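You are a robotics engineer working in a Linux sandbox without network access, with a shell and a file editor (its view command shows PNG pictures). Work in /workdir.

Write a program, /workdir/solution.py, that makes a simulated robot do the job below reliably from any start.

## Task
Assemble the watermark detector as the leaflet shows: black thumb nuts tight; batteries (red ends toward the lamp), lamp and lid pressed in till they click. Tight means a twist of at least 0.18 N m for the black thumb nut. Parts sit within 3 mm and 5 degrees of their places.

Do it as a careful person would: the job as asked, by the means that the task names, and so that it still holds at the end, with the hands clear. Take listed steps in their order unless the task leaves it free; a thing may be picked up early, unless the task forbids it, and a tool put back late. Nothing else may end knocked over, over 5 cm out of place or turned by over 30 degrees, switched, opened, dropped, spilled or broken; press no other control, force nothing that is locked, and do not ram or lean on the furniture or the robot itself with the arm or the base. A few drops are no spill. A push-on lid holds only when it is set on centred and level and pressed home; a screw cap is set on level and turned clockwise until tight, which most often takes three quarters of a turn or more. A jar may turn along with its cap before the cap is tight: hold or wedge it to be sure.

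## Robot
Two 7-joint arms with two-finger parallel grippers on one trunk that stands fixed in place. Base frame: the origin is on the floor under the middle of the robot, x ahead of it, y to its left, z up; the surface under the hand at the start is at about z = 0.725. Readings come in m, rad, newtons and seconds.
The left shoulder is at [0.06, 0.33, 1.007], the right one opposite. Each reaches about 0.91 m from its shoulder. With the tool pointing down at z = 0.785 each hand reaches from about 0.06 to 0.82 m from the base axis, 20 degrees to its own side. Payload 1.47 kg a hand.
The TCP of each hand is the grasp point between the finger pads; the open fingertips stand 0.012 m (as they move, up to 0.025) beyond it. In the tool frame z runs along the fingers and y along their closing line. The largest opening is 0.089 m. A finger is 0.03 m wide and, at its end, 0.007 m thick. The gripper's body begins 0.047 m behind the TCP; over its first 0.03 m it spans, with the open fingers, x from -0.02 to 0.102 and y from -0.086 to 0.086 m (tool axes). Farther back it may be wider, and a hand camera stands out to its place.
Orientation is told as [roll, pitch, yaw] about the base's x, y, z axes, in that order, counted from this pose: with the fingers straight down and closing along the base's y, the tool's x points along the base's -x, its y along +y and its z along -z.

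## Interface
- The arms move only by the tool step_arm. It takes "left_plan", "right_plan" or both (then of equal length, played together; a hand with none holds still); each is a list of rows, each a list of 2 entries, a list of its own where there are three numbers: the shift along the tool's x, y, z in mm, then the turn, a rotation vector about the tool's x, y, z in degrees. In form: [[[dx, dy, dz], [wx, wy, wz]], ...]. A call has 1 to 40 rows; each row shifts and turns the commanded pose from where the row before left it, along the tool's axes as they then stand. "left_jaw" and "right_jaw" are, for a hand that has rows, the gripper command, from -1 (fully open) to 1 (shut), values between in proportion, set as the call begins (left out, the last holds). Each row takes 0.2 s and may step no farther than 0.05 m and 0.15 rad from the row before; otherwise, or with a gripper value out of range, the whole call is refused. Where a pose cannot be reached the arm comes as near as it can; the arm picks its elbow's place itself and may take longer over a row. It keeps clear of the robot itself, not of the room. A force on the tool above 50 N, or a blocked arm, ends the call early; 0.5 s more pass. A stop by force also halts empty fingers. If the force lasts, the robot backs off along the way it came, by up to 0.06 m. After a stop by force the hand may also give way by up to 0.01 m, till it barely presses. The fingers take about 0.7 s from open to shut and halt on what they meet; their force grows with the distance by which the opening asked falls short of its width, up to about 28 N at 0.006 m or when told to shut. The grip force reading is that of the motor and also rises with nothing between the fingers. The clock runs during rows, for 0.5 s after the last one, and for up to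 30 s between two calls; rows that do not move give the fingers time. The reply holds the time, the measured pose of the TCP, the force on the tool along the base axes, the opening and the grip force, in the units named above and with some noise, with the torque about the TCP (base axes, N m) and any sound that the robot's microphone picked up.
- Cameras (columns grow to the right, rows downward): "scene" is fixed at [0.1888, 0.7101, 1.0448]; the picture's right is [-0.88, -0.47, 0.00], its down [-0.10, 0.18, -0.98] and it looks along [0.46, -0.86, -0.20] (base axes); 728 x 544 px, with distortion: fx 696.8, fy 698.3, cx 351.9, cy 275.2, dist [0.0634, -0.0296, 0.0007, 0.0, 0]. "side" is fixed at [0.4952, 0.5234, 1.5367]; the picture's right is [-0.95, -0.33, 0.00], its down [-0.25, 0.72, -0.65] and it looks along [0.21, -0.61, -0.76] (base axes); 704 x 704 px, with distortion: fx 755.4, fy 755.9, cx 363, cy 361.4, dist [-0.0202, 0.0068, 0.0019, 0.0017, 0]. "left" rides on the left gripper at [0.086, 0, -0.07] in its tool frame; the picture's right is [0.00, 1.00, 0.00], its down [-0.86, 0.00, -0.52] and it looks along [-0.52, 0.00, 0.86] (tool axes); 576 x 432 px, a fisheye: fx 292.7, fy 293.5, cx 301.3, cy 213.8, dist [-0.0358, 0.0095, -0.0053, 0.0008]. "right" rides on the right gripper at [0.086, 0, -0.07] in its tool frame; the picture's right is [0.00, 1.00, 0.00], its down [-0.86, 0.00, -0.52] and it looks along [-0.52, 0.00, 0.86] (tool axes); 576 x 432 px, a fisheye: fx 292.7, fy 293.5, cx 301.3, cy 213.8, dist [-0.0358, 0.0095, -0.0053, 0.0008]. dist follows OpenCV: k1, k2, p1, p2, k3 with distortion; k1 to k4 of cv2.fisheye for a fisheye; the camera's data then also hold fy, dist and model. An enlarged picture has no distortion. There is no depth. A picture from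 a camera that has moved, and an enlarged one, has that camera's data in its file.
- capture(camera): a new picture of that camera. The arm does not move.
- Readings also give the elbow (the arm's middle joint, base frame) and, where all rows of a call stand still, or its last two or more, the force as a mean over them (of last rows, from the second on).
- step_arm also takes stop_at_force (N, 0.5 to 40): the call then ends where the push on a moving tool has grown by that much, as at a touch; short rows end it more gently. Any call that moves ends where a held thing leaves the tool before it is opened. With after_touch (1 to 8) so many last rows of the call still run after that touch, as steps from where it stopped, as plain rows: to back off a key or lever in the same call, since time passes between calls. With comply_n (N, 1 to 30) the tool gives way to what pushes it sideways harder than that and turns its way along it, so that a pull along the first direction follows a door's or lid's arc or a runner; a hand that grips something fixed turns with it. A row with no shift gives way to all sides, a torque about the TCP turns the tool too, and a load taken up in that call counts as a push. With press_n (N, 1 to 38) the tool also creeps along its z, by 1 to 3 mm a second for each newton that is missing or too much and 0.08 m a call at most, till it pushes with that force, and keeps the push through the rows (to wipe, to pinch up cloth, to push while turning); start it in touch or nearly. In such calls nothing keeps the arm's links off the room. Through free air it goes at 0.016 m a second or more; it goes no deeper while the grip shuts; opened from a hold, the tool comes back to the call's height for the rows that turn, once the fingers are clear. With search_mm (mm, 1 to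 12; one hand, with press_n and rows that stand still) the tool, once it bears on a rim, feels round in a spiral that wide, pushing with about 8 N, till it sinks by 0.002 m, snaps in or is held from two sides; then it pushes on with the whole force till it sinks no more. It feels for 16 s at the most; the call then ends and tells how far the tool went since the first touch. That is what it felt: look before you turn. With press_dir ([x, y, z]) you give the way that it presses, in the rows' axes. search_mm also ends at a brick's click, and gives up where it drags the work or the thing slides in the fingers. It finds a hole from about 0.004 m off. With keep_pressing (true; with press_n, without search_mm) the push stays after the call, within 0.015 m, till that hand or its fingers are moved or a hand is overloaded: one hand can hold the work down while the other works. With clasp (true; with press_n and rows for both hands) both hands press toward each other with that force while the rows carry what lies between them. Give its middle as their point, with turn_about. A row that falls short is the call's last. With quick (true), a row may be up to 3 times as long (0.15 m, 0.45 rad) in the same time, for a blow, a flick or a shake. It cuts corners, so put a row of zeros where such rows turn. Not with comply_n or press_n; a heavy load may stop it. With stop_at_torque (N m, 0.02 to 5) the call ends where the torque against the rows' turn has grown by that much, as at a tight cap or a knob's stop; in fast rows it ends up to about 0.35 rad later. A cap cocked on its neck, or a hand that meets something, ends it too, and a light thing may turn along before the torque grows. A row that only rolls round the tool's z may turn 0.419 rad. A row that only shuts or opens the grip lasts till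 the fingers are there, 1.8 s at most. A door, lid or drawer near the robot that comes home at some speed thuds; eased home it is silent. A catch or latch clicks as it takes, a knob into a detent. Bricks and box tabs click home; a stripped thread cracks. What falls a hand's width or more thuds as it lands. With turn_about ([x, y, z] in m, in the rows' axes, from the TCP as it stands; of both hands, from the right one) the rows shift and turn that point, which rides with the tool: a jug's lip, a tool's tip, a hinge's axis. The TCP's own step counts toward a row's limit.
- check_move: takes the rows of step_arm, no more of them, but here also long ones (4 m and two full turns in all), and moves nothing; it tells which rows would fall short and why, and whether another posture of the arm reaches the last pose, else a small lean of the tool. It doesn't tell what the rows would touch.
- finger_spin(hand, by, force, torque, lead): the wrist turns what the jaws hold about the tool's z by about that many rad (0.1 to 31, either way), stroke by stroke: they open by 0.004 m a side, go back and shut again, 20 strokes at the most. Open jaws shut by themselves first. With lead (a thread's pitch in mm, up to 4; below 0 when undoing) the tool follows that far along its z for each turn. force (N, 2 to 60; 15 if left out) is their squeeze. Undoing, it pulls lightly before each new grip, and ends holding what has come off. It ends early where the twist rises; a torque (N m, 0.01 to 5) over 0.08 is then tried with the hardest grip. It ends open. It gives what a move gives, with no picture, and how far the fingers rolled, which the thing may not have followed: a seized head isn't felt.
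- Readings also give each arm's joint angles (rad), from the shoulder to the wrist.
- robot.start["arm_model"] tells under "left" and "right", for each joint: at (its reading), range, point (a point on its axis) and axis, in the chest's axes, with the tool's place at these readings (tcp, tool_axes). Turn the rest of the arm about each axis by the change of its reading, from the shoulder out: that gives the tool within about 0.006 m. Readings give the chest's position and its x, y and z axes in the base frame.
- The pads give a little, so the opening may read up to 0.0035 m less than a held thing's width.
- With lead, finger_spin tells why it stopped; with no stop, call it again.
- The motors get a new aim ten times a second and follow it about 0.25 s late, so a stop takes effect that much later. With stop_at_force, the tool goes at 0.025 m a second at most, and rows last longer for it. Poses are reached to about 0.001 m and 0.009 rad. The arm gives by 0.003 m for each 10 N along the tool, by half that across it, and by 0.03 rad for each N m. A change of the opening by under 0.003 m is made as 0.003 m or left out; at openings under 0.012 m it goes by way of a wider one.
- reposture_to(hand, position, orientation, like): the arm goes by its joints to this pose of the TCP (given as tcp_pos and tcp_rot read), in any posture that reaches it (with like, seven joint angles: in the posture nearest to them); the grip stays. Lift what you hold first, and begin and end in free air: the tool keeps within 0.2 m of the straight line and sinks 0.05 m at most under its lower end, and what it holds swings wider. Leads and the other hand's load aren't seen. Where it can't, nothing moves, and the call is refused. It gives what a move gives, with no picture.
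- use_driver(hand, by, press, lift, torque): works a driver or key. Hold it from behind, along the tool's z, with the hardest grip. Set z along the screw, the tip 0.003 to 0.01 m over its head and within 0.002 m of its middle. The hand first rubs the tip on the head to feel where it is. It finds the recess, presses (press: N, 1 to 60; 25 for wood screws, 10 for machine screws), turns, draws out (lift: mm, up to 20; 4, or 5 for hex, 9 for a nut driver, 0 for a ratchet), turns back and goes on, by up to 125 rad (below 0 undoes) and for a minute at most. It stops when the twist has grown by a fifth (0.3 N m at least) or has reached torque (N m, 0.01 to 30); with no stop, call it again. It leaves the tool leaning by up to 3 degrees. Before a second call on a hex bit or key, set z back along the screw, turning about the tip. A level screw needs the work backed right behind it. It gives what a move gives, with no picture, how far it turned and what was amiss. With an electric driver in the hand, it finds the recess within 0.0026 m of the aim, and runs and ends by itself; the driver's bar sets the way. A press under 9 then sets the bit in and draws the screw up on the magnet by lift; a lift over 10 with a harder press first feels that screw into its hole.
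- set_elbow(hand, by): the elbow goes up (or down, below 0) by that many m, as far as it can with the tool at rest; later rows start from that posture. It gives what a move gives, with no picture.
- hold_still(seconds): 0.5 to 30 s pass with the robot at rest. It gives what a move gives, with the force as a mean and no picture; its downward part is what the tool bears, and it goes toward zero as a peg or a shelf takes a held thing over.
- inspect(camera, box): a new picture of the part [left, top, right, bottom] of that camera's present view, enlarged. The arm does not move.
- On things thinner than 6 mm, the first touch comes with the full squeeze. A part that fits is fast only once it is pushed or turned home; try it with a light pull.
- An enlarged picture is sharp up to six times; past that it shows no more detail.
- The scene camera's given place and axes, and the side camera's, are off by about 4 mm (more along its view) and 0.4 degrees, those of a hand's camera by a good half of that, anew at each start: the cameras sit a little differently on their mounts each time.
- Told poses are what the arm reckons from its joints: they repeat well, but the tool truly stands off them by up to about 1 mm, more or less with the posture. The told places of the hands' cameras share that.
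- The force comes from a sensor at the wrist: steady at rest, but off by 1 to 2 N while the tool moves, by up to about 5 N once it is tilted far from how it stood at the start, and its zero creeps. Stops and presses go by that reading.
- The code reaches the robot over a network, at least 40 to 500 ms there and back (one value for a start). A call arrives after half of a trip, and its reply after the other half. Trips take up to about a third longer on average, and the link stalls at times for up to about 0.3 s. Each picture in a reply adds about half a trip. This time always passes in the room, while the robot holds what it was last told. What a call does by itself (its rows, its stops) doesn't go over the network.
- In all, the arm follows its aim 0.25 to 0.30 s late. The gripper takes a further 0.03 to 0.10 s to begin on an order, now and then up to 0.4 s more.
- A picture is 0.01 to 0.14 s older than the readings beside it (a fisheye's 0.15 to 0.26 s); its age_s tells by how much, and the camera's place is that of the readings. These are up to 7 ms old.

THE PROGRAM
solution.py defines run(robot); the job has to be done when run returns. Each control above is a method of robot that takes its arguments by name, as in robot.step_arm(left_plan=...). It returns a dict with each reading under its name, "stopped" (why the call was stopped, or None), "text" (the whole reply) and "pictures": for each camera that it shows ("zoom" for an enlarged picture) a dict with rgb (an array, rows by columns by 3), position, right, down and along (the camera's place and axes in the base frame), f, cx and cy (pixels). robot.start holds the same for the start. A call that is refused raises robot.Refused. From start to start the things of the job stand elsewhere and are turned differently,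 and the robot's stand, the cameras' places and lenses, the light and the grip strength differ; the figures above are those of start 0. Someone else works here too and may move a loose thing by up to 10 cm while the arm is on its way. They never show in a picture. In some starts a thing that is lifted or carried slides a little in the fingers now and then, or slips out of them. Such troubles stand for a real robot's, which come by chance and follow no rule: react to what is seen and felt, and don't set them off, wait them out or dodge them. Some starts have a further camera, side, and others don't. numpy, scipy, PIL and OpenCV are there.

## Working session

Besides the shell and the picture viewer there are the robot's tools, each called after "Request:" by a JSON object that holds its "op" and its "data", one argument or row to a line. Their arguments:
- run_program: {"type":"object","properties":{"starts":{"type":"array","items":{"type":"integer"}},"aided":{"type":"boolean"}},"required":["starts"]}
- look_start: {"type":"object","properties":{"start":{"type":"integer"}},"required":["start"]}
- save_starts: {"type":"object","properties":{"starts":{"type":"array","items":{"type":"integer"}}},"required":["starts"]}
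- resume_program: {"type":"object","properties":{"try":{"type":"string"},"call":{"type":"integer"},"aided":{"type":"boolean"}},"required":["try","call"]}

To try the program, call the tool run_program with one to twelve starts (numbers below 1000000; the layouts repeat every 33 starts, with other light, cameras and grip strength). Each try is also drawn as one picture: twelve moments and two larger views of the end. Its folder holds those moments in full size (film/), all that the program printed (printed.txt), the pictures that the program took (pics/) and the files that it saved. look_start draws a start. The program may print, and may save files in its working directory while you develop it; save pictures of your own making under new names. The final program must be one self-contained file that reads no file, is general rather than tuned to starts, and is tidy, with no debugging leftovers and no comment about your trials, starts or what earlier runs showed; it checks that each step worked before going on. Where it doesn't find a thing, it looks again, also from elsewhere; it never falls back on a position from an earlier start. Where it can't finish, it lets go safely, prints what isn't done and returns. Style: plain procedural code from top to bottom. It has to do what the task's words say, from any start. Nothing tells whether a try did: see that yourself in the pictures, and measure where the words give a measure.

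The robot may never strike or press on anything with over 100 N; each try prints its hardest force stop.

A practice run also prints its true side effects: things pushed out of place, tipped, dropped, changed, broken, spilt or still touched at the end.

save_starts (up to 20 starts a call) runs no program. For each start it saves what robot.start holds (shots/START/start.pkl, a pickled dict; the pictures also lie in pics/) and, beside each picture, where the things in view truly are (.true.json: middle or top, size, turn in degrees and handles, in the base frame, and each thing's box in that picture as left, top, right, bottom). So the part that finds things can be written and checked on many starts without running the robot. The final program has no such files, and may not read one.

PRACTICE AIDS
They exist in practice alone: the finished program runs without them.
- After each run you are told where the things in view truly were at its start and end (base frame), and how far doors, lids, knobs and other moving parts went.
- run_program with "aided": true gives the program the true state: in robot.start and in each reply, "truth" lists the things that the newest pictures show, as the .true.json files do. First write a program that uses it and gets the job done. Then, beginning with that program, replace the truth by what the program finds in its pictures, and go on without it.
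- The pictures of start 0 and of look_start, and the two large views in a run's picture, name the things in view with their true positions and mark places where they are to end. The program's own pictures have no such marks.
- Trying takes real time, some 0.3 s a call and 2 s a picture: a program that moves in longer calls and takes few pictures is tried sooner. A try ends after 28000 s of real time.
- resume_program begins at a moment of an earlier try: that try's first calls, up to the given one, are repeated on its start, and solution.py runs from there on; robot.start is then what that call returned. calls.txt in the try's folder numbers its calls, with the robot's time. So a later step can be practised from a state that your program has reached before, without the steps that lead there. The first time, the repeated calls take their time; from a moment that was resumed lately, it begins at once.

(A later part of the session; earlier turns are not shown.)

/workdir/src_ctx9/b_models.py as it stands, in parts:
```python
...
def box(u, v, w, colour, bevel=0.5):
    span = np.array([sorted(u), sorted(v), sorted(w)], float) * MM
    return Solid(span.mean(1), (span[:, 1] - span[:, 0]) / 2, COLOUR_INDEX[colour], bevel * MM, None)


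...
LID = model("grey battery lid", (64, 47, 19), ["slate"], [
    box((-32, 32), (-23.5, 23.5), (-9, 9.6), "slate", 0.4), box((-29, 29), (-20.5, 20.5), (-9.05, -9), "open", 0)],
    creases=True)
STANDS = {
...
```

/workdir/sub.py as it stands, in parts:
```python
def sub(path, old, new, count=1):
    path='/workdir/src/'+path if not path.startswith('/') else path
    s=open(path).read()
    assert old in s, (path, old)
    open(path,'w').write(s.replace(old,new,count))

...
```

```bash
cd /workdir && cat src/g_job.py
```

```text
# ---------------------------------------------------------------- handling

NUDGES = [(0, 0)] * 2 + [(r * np.cos(k * 1.05), r * np.sin(k * 1.05)) for r in (0.8, 1.6) for k in (0, 3, 1, 4, 2, 5)]
ROLL, PITCH, NUT_GAP, OVER_NUT = 2.5, 1 * MM, 36 * MM, 21.8 * MM
ATTEMPTS = 14
TIGHT = 0.235  # N m: the twist asked for, with a margin


def forget(part):
    world.last_seen = part.pose[:3, 3]
    world.loose = [other for other in world.loose if other is not part]


def turned_fit(thing, T, view, others):
    """The best fit of the thing near T, whichever way round it lies."""
    return best_of(judge(thing, T @ turn, [view], (3, 3, 1, 1, 1, 3), others) for turn in look_alikes(thing))


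def misses(part):
    """How often a part has been tried where this one lies."""
    return sum(norm(part.pose[:3, 3] - place) < 20 * MM for place in world.tries)


def sight(hand, part):
    """Brings the part's pose up to date from close by; less is asked of one that has been found there again."""
    thing, before = part.thing, part.pose
    others = assembly(world.placed) + companions(thing, before)
    restings = [shifted(before, before[:3, 3] * [-1, -1, 0])] if thing.name in world.handled else RESTINGS[thing.name]
    view = look(hand, before[:3, 3], norm(thing.half) + 15 * MM)
    T, score = judge(thing, before, [view], (10, 10, 0.2, 0.3, 0.3, 10), others)
    anew, better = recognise(thing, before[:2, 3], view, restings)
    if thing.name in world.handled:
        anew, better = best_of([(anew, better), turned_fit(thing, T, view, others)])
    if better > score + 0.05:
        T, score = judge(thing, anew, [view], (3, 3, 0.2, 0.3, 0.3, 3), others)
    if score < FAINT / misses(part):
        forget(part)
        raise Trouble(f"the {thing.name} is not where it was")
    part.pose = T = min((T @ turn for turn in symmetries(thing)), key=lambda other: norm(other - before))
    note_stand(thing, T)
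    moved = untwist(inv(before) @ T)
    if norm(moved[:3]) > 12 * MM or norm(moved[3:]) > 16 * DEG or abs(T[2, 3] - before[2, 3]) > 2.5 * MM:
        raise Trouble(f"the {thing.name} lies otherwise than it seemed")


def close_on(hand, target, width, spare, name, thin=False):
    """Comes down on the thing, feeling its way, and grips it. For a thin thing the tips go right down to the table."""
    up = unit(UP - target[2, 1] * target[:3, 1])
    glide(hand, straight(world.aim[hand], shifted(target, up * 0.03), 0.02), width + spare)
    if move(hand, shifted(target, up * MM), 0.005, stop_at_force=6, settle=1):
        raise Trouble(f"the fingers met something on the way down to the {name}")
    home_in(hand, target, 0.7 * MM, 3)
    if thin:
        play(hand, [], width + 4 * MM, settle=2)
        lower(hand, 7 * MM, 2.5, 0.001)
    play(hand, [], 0.0, settle=1)
    if abs(opening(hand) - width) > 2.5 * MM:
        raise Trouble(f"the fingers did not close on the {name}")


def let_go(hand, gap):
    play(hand, [], gap, settle=2)
    world.held = None
    rise(hand, 0.04)


def pick(way):
    """Grips the part and lifts it. One that the fingers keep missing is looked for anew."""
    hand, part = way.hand, way.part
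    world.tries.append(part.pose[:3, 3])
    if misses(part) == 3:
        world.handled.add(part.thing.name)
        forget(part)
        raise Trouble(f"the {part.thing.name} can't be gripped as it seems to lie")
    use(hand)
    travel(hand, shifted(part.pose @ way.grip, UP * 0.05), min(way.width + 30 * MM, WIDE_OPEN))
    sight(hand, part)
    world.handled.add(part.thing.name)
    thin = part.pose[2, 3] + half_height(part.thing, part.pose) < TABLE + 7.5 * MM
    world.failed.append(part.pose @ way.grip)
    close_on(hand, part.pose @ way.grip, way.width, SPARE, part.thing.name, thin)
    off = untwist(inv(tool(hand)) @ part.pose @ way.grip)
    way.held = way.gripped = twist(off * [1, 0, 1, 0, 1, 0]) @ inv(way.grip)
    world.held, world.tries, world.failed = way, [], []
    glide(hand, straight(world.aim[hand], shifted(world.aim[hand], UP * 0.02), 0.005))


def set_down(way, goal):
    hand = way.hand
    use(hand)
    travel(hand, shifted(goal @ inv(way.held), UP * 0.025))
    if not lower(hand, 0.035, 4, 0.003):
        raise Trouble(f"the {way.part.thing.name} did not come to rest on the table")
    way.part.pose = shifted(goal, ((tool(hand) @ way.held)[:3, 3] - goal[:3, 3]) * [1, 1, 0])
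    let_go(hand, way.width + SPARE)


def put_aside(way):
    """Sets the held part down on a free spot of the table, as nearly upright as the hand can."""
    part = way.part
    goals = np.array([free_places(part, side) for side in sides(part.thing)])
    costs = np.array([10 * quarter_turns(part.thing, side) + np.arange(goals.shape[1]) * 0.002 for side in goals[:, 0]])
    goals, tools = goals.reshape(-1, 4, 4), goals.reshape(-1, 4, 4) @ inv(way.held)
    costs = costs.ravel() + lean_cost(tools) - 3 * np.minimum(tips_over_table(tools, way.width) / MM, 0)
    room = clearance(tools, way.width + SPARE, surroundings(part) + assembly(world.placed))
    costs += effort(tools)[HANDS.index(way.hand)] + crowding(room, 2 * MM)
    if not np.isfinite(costs).any():
        raise Trouble(f"there is no place to set the {part.thing.name} down")
    set_down(way, goals[costs.argmin()])


def slide_base(way):
    """Draws the base over the table to its new place."""
    hand, others = way.hand, assembly(world.placed)[1:]
    use(hand)
    travel(hand, shifted(world.base @ way.grip, UP * 0.07), WIDE_OPEN)
    fit_base(look(hand, apply(world.base, UP * PLATE * MM), 0.11), others)
    start = world.base
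    close_on(hand, start @ way.grip, way.width, 10 * MM, BASE.name)
    stopped = play(hand, [between(start, way.goal, share) @ way.grip for share in np.arange(1, 37) / 36], settle=2)
    T = tool(hand) @ inv(way.grip)
    world.base = pose((T[0, 3], T[1, 3], TABLE), heading(T))
    world.covered |= maximum_filter(footprint(assembly(0)), 11)
    let_go(hand, way.width + 10 * MM)
    rise(hand, 0.03, WIDE_OPEN)
    fit_base(look(hand, apply(world.base, UP * PLATE * MM), 0.11), assembly(world.placed)[1:])
    if stopped:
        raise Trouble("the base did not slide freely")


def shove(number, part):
    """Pushes a part that can't be gripped where it lies; afterwards it and the base are looked at anew."""
    way = shoving(number, part)
    if way is None:
        raise Trouble(f"no hand can get at the {part.thing.name}")
    hand = way.hand
    calibrate(hand)
    use(hand)
    travel(hand, shifted(way.start, UP * 0.05), 0.0)
    part.pose, world.calibrated, world.tries = shifted(part.pose, way.shift / 2), [], []
    world.handled.add(part.thing.name)
    forget(part)
    if lower(hand, 0.053 if tips_over_table(way.start, 0.0) < 2 * MM else 0.05, 4, 0.003):
        move(hand, shifted(world.aim[hand], UP * 0.8 * MM))
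    move(hand, shifted(world.aim[hand], way.shift), 0.004, stop_at_force=12, settle=1)
    move(hand, shifted(world.aim[hand], -unit(way.shift) * 4 * MM))
    rise(hand, 0.05)


def in_seat(number, T):
    """Whether the part at T lies in its seat, pressed home or not."""
    step, off = STEPS[number], off_seat(number, T)
    return (norm(off[:2]) < 2 * MM and abs(off[2]) < (step.rest + 2.5) * MM
            and norm(off[3:5]) < (5 + step.rest) * DEG and abs(off[5]) < 16 * DEG)


def count_in(part):
    world.loose = [other for other in world.loose if other is not part]
    world.handled.discard(part.thing.name)
    world.placed += 1


def count_out(number):
    world.placed, world.last_seen = number, (world.base @ seat_of(STEPS[number]))[:3, 3]
    world.handled.add(STEPS[number].thing.name)


def bring(number):
    """Gets the part for this step into its seat. Of two alike, one that has fallen onto the base goes first."""
    thing = STEPS[number].thing
    for _ in range(8):
        find([BASE, thing])
        parts = [part for part in world.loose if part.thing is thing]
        parts = [part for part in parts if over_base(part.pose[:3, 3])] or parts
        for part in parts:
            if in_seat(number, part.pose) and misses(part) < 4:
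                return count_in(part)
        way = choose(number, parts)
        if way and misses(way.part) < 5:
            calibrate(way.hand)
            pick(way)
            if way.goal is None:
                return insert(number, way)
            set_down(way, way.goal)
            continue
        slide = None if way or over_base(parts[0].pose[:3, 3]) else better_place(number)
        if slide:
            slide_base(slide)
        else:
            shove(number, way.part if way else parts[0])
    raise Trouble(f"the {thing.name} does not get to its place")


def measure(number, way):
    """Sees the held part and the base in one picture; the part may have slid in the fingers."""
    hand, thing, others = way.hand, way.part.thing, assembly(number)
    T, axes = tool(hand) @ way.held, tool(hand)[:3, :3]
    view = look(hand, (T[:3, 3] + (world.base @ way.seat)[:3, 3]) / 2, 0.065)
    fit_base(view, others[1:] + [(thing.solids, T)])
    T, score = judge(thing, T, [view], (2, 1, 0.3, 0.5, 1, 0.5), others, axes)
    slides = [judge(thing, shifted(tool(hand) @ way.gripped, axes[:, 2] * dz * MM), [view], (1.5, 1, 4, 0.5, 6, 0.5),
                    others, axes) for dz in (-4, 0, 4, 8)]
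    slid, better = max(slides, key=lambda found: found[1] * (1 - 0.02 * norm(found[0][:3, 3] - T[:3, 3]) / MM))
    if max(score, better) > 0.05:
        way.held = inv(tool(hand)) @ (slid if better > max(1.12 * score, score + 0.03) else T)


def insert(number, way):
    """Lowers the held part into its seat, and tries a little to the side where it catches on the rim."""
    hand, step = way.hand, STEPS[number]

    def above(height, nudge=(0, 0)):
        return shifted(world.base @ way.seat @ inv(way.held), np.r_[nudge, height] * MM)

    travel(hand, above(step.rim + 30))
    measure(number, way)
    glide(hand, straight(world.aim[hand], above(step.rim + 10), 0.01))
    measure(number, way)
    for nudge in NUDGES:
        move(hand, above(step.rim + 3), 0.004, settle=2, stop_at_force=10)
        if opening(hand) < way.width - 3 * MM:
            break
        measure(number, way)
        home_in(hand, above(step.rim + 2.5, nudge))
        lower(hand, (step.rim - step.rest + 5) * MM)
        if tool(hand)[2, 3] < above(step.rest + 2 + (step.thing is BATTERY))[2, 3]:
            let_go(hand, letting_go(way.width))
            return count_in(way.part)
        glide(hand, straight(world.aim[hand], at_height(world.aim[hand], above(step.rim + 3)[2, 3]), 0.004))
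    raise Trouble(f"the {step.thing.name} does not go into its seat")


def telling_viewpoints(hand, thing, T, others):
    """The poses from which the hand sees much of the thing's outline, the nearest first."""
    targets, lens = viewpoints(hand, T[:3, 3], 0.19), world.lens[hand]
    cameras = [SimpleNamespace(lens=lens, rgb=lens["rgb"], camera=at @ world.camera_in_tool[hand]) for at in targets]
    counts = np.array([outline(thing, T, camera, others).count for camera in cameras])
    return sorted((at for at, count in zip(targets, counts) if count >= 0.7 * counts.max()),
                  key=lambda at: abs(roll_of(hand, at) - last_joint(hand)))


def seat_height(number):
    """Looks at the part that was put in last, and gives how far above its seat it is. If it is not there, it counts as
    loose again, unless it is a nut that has been turned on its thread."""
    step, thing, point = STEPS[number], STEPS[number].thing, (world.base @ seat_of(STEPS[number]))[:3, 3]
    hand = max(HANDS, key=lambda h: len(viewpoints(h, point, 0.19)) + 12 * (h == world.active))
    use(hand)
    targets = telling_viewpoints(hand, thing, world.base @ seat_of(step), assembly(number))
    for target in targets[::1 + len(targets) // 3]:
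        travel(hand, target, WIDE_OPEN)
        view = look(hand, point, 0.075)
        fit_base(view, assembly(number + 1)[1:])
        seat = world.base @ seat_of(step)
        T, score = best_of(judge(thing, shifted(seat, UP * dz * MM), [view], (0.3, 0.3, 3, 2, 2, 1), assembly(number))
                           for dz in np.arange(0, step.rest + 3.1, 3))
        right_way_round = score > 0.8 * turned_fit(thing, T, view, assembly(number))[1]
        if in_seat(number, T) and right_way_round and credible(thing, T, score) > SURE:
            return T[2, 3] - point[2]
    T, score = examine(hand, thing, point[:2], number)
    if score > FAINT and in_seat(number, T):
        return T[2, 3] - point[2]
    if number not in world.fastened:
        count_out(number)
        if score > SURE:
            remember(thing, T)
    raise Trouble(f"the {thing.name} does not sit in its place")


def press(number):
    """Presses the part home with the closed fingertips until it clicks."""
    step = STEPS[number]
    top = np.array(step.seat) * MM + UP * step.thing.half[2]
    grips = np.array([tips_at(top, yaw * DEG, tilt, 0.0, 0.5 * MM) for yaw in range(0, 360, 90) for tilt in TILTS[:5]])
    tools = world.base @ grips
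    costs = effort(tools) + 3 * lean_cost(tools) + crowding(clearance(grips, 0.0, built(number)), 1.5 * MM)
    way = cheapest(costs + 0.05 * norm(tools - tool(world.active), axis=(1, 2)), SimpleNamespace(target=tools))
    if way is None:
        raise Trouble(f"no hand can press on the {step.thing.name}")
    calibrate(way.hand)
    use(way.hand)
    travel(way.hand, shifted(way.target, UP * 0.02), 0.0)
    for force in (20, 33):
        home_in(way.hand, shifted(way.target, UP * (step.rest + 3) * MM), 0.7 * MM, 3)
        lower(way.hand, (step.rest + 6 + 0.5 * force) * MM, force, 0.001)
        glide(way.hand, straight(world.aim[way.hand], shifted(way.target, UP * 0.012), 0.005))
        if any("snap" in line or "click" in line for line in world.heard):
            return
    if seat_height(number) > 0.7 * MM:
        count_out(number)
        world.tries += [world.last_seen] * 2
        raise Trouble(f"the {step.thing.name} has not clicked home")


def turn(hand, by, row=0.41, **options):
    """Rolls the tool about its axis; going forward it sinks with the thread."""
    count = int(abs(by) / row) + 1
    whole = np.array([0, 0, max(by, 0) / (2 * np.pi) * PITCH, 0, 0, by])
    return play(hand, [world.aim[hand] @ twist(whole * (i + 1) / count) for i in range(count)], **options)


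def twist_felt(hand):
    return world.reading[hand + "_torque"][2]


def see_posts(hand):
    fit_base(look(hand, apply(world.base, np.array([POCKET - 20, 0, PLATE]) * MM), 0.085), assembly(world.placed)[1:])


def stroke(hand, angle, gently):
    """Turns the gripped nut till the angle or the wrist's range is used up, the fingers begin to slide down it, or it
    is tight. The hand bears on it, so that the base stays put. Gives the angle turned and whether it is tight."""
    first, level, tight = last_joint(hand), tool(hand)[2, 3], False
    last = min(first + angle, ROLL)
    move(hand, shifted(world.aim[hand], -UP * (3 if gently else 1) * MM), settle=2)
    while not tight and last_joint(hand) < last - 0.2 and tool(hand)[2, 3] > level - 1.5 * MM:
        by, row = (min(last - last_joint(hand), 0.6), 0.101) if gently else (last - last_joint(hand), 0.41)
        stopped = turn(hand, by, row, settle=2, stop_at_torque=float(np.clip(TIGHT - twist_felt(hand), 0.1, 0.3)))
        if stopped and "torque" not in world.reading["stopped"]:
            raise Trouble(f"the turning was stopped ({world.reading['stopped']})")
        tight = stopped or twist_felt(hand) > TIGHT - 0.02
        if not tight and twist_felt(hand) > 0.08:
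            see_posts(hand)
    move(hand, at_height(world.aim[hand], tool(hand)[2, 3]))
    return last_joint(hand) - first, tight


def screw(number, height, turns, gently):
    """Turns the nut down its post, stroke by stroke. Gives the angle turned and whether it ended tight."""
    def over_nut(hand, angle):
        left = max(height - angle / (2 * np.pi) * PITCH, 0)
        return rolled(hand, (world.base @ seat_of(STEPS[number]))[:3, 3] + UP * (left + OVER_NUT), -UP, -ROLL)

    way = cheapest(np.diag(effort(np.array([over_nut(hand, 0) for hand in HANDS])))[:, None], SimpleNamespace())
    if way is None:
        raise Trouble("no hand can turn the nut")
    hand, turned = way.hand, 0.0
    calibrate(hand)
    use(hand)
    travel(hand, shifted(over_nut(hand, 0), UP * 0.04), 0.06)
    see_posts(hand)
    close_on(hand, over_nut(hand, 0), 2 * NUT.half[0], 10 * MM, NUT.name)
    world.fastened.add(number)
    for _ in range(12):
        angle, tight = stroke(hand, turns * 2 * np.pi - turned, gently)
        turned += angle
        if tight or turned > turns * 2 * np.pi - 0.5:
            break
        play(hand, [], NUT_GAP, settle=1)
        turn(hand, -ROLL - last_joint(hand))
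        move(hand, at_height(world.aim[hand], over_nut(hand, turned)[2, 3]), settle=1)
        play(hand, [], 0.0, settle=1)
    let_go(hand, NUT_GAP)
    return turned, tight


def run_down(number):
    """Runs the nut down its post till it is nearly on the frame."""
    for _ in range(3):
        height = seat_height(number)
        if height < 2.2 * MM:
            return
        screw(number, height, min(height / PITCH - 1, 5), False)
    raise Trouble("the nut does not run down its post")


def tighten(numbers):
    """Tightens the nuts by turns, so that the frame stays level, until neither gives any more."""
    for round_ in range(8):
        turned, tight = screw(numbers[round_ % 2], 1.5 * MM * (round_ < 2), 4, True)
        if not tight:
            raise Trouble("the nut does not get tight")
        if round_ >= 2 and turned < 0.45:
            return
    raise Trouble("the nuts keep giving way")


def carry_out(number):
    step = STEPS[number]
    if world.placed <= number:
        bring(number)
    find([BASE])
    if step.thing is NUT:
        run_down(number)
        if STEPS[number - 1].thing is NUT:
            tighten((number, number - 1))
    else:
        seat_height(number)
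        if step.clicks:
            press(number)
    world.tries, world.heard = [], []


def recover():
    """Frees the hand after trouble: a part that it still holds is set down, one that it has lost is looked for."""
    way, hand = world.held, world.held.hand if world.held else world.active
    world.aim = {side: tool(side) for side in HANDS}
    play(hand, [], settle=4)
    if way and opening(hand) < 2 * MM:
        way.part.pose, world.held = tool(hand), None
        forget(way.part)
    if world.held is None:
        play(hand, [], opening(hand) + 8 * MM, settle=2)
    rise(hand, max(TRAVEL - tool(hand)[2, 3], 0))
    if world.held:
        find([BASE])
        put_aside(way)


def persist(work, *arguments):
    """Tries the work again after each trouble, up to a limit; tells whether it got done."""
    for attempt in range(ATTEMPTS):
        try:
            if attempt:
                recover()
            work(*arguments)
            return True
        except (Trouble, world.robot.Refused, ValueError) as trouble:
            print("Trouble:", trouble)
    return False


def prepare():
    """Finds the base and the parts, and draws the base to where the hands can work on it."""
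    for place in OVERVIEW:
        look_for(*place, 0.38)
    find([BASE])
    try:
        find(missing())
    except Trouble as trouble:
        print("So far", trouble)
    for _ in range(2):
        way = better_place(0)
        if way:
            calibrate(way.hand)
            slide_base(way)


def clear_hands():
    for hand in HANDS:
        park(hand)


def run(robot):
    begin(robot)
    done = 0
    if persist(prepare):
        while done < len(STEPS) and persist(carry_out, done):
            done += 1
    if done < len(STEPS):
        print("Not done:", ", ".join(step.thing.name for step in STEPS[done:]))
        persist(recover)
    else:
        print("The detector is assembled.")
    persist(clear_hands)
```

```bash
cd /workdir && cp -r src src_ctx10 && PYTHONPATH=. python3 - <<'E'
from sub import sub
sub('b_models.py', '''    box((-32, 32), (-23.5, 23.5), (-9, 9.6), "slate", 0.4), box((-29, 29), (-20.5, 20.5), (-9.05, -9), "open", 0)],
    creases=True)''', '''    box((-32, 32), (-23.5, 23.5), (-9, 9.6), "slate", 0.4),
    box((-29.4, 29.4), (-20.9, 20.9), (-9.05, -9), "open", 0)], creases=True)''')
E
./build.sh && grep -n -A3 "^LID" solution.py && cat chk.sh && cat src/x_debug.py | head -120
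```

```text
200:LID = model("grey battery lid", (64, 47, 19), ["slate"], [
201-    box((-32, 32), (-23.5, 23.5), (-9, 9.6), "slate", 0.4),
202-    box((-29.4, 29.4), (-20.9, 20.9), (-9.05, -9), "open", 0)], creases=True)
203-STANDS = {
#!/bin/bash
# chk.sh RUN : snaps, thuds, last torques per try
for d in runs/$1*; do
  echo "$d snaps $(grep -o 'heard: snap' $d/log.txt | wc -l) other: $(grep -o "heard: [a-z ,]*" $d/log.txt | grep -v 'heard: snap$' | sort | uniq -c | tr -s ' \n' ' ') screwed: $(grep 'screwed.*True, *True\|screwed.*True)' $d/log.txt | sed 's/np.float64//g; s/np.True_/True/g' | tail -4 | grep -o ') (.*' | sed 's/[()]//g' | awk -F'[ ,]+' '{printf "%.2f/%s ", $2, $3}') lowers $(grep -c 'lowered' $d/log.txt) real $(grep -o 'real seconds.*' $d/log.txt | cut -c14-17)"
done


import pickle, time, traceback, builtins
np.set_printoptions(precision=2, suppress=True, linewidth=250)
SHOWN, LOGF, RESUME, STOP_AT, TROUBLES, LAST = [0], open("log.txt", "w"), None, None, [], {}


def log(*a):
    builtins.print(f"[{world.reading['clock']:.0f} #{world.robot.n}]", *[np.round(x, 4) if isinstance(x, float) else x for x in a], file=LOGF, flush=True)


def print(*a):
    log("PRINT", *a)
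    builtins.print(f"[{world.reading['clock']:.0f} p{world.placed}]", *a)


def six(T):
    return untwist(T) * np.repeat([1000, 57.3], 3)


def show(name, view, items, score, others=()):
    im = (255 * (view.rgb[..., ::-1] / 255) ** 0.7).astype(np.uint8).copy()
    for th, T in items:
        seen = outline(th, T, view, [o for o in others if o[0] is not th.solids or norm(o[1] - T) > 1e-6] + [view.hand])
        if seen.count < 3:
            continue
        _, _, off, found, px = find_edges(view, seen, 0.6 * MM)
        for a, o, f in zip(pixels(view, seen.place), off, found):
            cv2.circle(im, (int(a[0] * 16), int(a[1] * 16)), 16, (0, 255, 0) if f and abs(o) < max(.35 * MM, .8 * px) else (0, 0, 255), -1, cv2.LINE_AA, 4)
    SHOWN[0] += 1
    name = f"v{SHOWN[0]:03d}_{name}"
    cv2.putText(im, name, (4, 14), 0, 0.5, (0, 255, 255))
    cv2.imwrite(name + ".jpg", im)
    lens = dict(view.lens); lens["rgb"] = cv2.imencode(".png", lens["rgb"])[1]
    pickle.dump(dict(pic=lens, tool=view.tool, gap=2 * (view.hand[0][2].centre[1] * -1 - 0.0035), mount=inv(view.told) @ view.camera, tint=view.table,
                     items=[(th.name, T) for th, T in items], base=world.base, placed=world.placed), open(name + ".pkl", "wb"))
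    return name


class Counting:
    def __init__(self, robot, n=0):
        self.r, self.n, self.start, self.Refused = robot, n, robot.start, robot.Refused

    def __getattr__(self, name):
        def call(**kw):
            self.n += 1
            return getattr(self.r, name)(**kw)
        return call


ALL = {t.name: t for t in (BASE, STAMP, BLOCK, FRAME, NUT, FILTER, LAMP, BATTERY, LID)}


def freeze(x):
    if isinstance(x, Solid):
        return ("solid", tuple(x))
    if isinstance(x, SimpleNamespace):
        return ("thing", x.name) if hasattr(x, "edges") else ("ns", freeze(vars(x)))
    if isinstance(x, dict):
        return {k: freeze(v) for k, v in x.items()}
    if isinstance(x, list):
        return [freeze(v) for v in x]
    if isinstance(x, tuple):
        return ("tuple", [freeze(v) for v in x])
    return x


def thaw(x):
    if isinstance(x, dict):
        return {k: thaw(v) for k, v in x.items()}
    if isinstance(x, list):
        return [thaw(v) for v in x]
    if isinstance(x, tuple):
        k, v = x
        return Solid(*v) if k == "solid" else ALL[v] if k == "thing" else SimpleNamespace(**thaw(v)) if k == "ns" else tuple(thaw(v))
    return x



def checkpoint(name, **extra):
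    d = {k: v for k, v in vars(world).items() if k not in ("robot", "seatings")}
    pickle.dump(freeze(dict(world=d, extra=extra, n=world.robot.n)), open(f"cp_{name}.pk", "wb"))
    log("CHECKPOINT", name, "call", world.robot.n)


def restore(robot, path):
    d = thaw(pickle.load(open("/workdir/runs/" + path, "rb")))
    world.fastened, world.handled, world.dismissed = set(), set(), []
    vars(world).update(d["world"])
    world.tries, world.failed = [], []
    world.robot, world.seatings = Counting(robot, d["n"]), {}
    return SimpleNamespace(**d["extra"])


def state(hand):
    r = world.reading
    return f"tcp {np.array(r[hand + '_tcp_pos']) * 1000} F {r[hand + '_contact_force']} T {r[hand + '_torque']} gap {r[hand + '_finger_gap']} gf {r[hand + '_gripper_force']} j7 {last_joint(hand):.2f}"


def hook(name, before=None, after=None):
    f = globals()[name]

    def wrapped(*a, **k):
        if before:
            before(*a, **k)
        try:
            r = f(*a, **k)
        except Trouble:
            if after and name in ("sight", "measure", "seat_height", "fit_base", "calibrate"):
                after("FAILED", *a, **k)
            raise
        if after:
            after(r, *a, **k)
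        return r
    globals()[name] = wrapped


def a_look(view, *a):
    LAST["view"], LAST["fits"], LAST["base"] = view, [], None
    if len(a) == 1:
```

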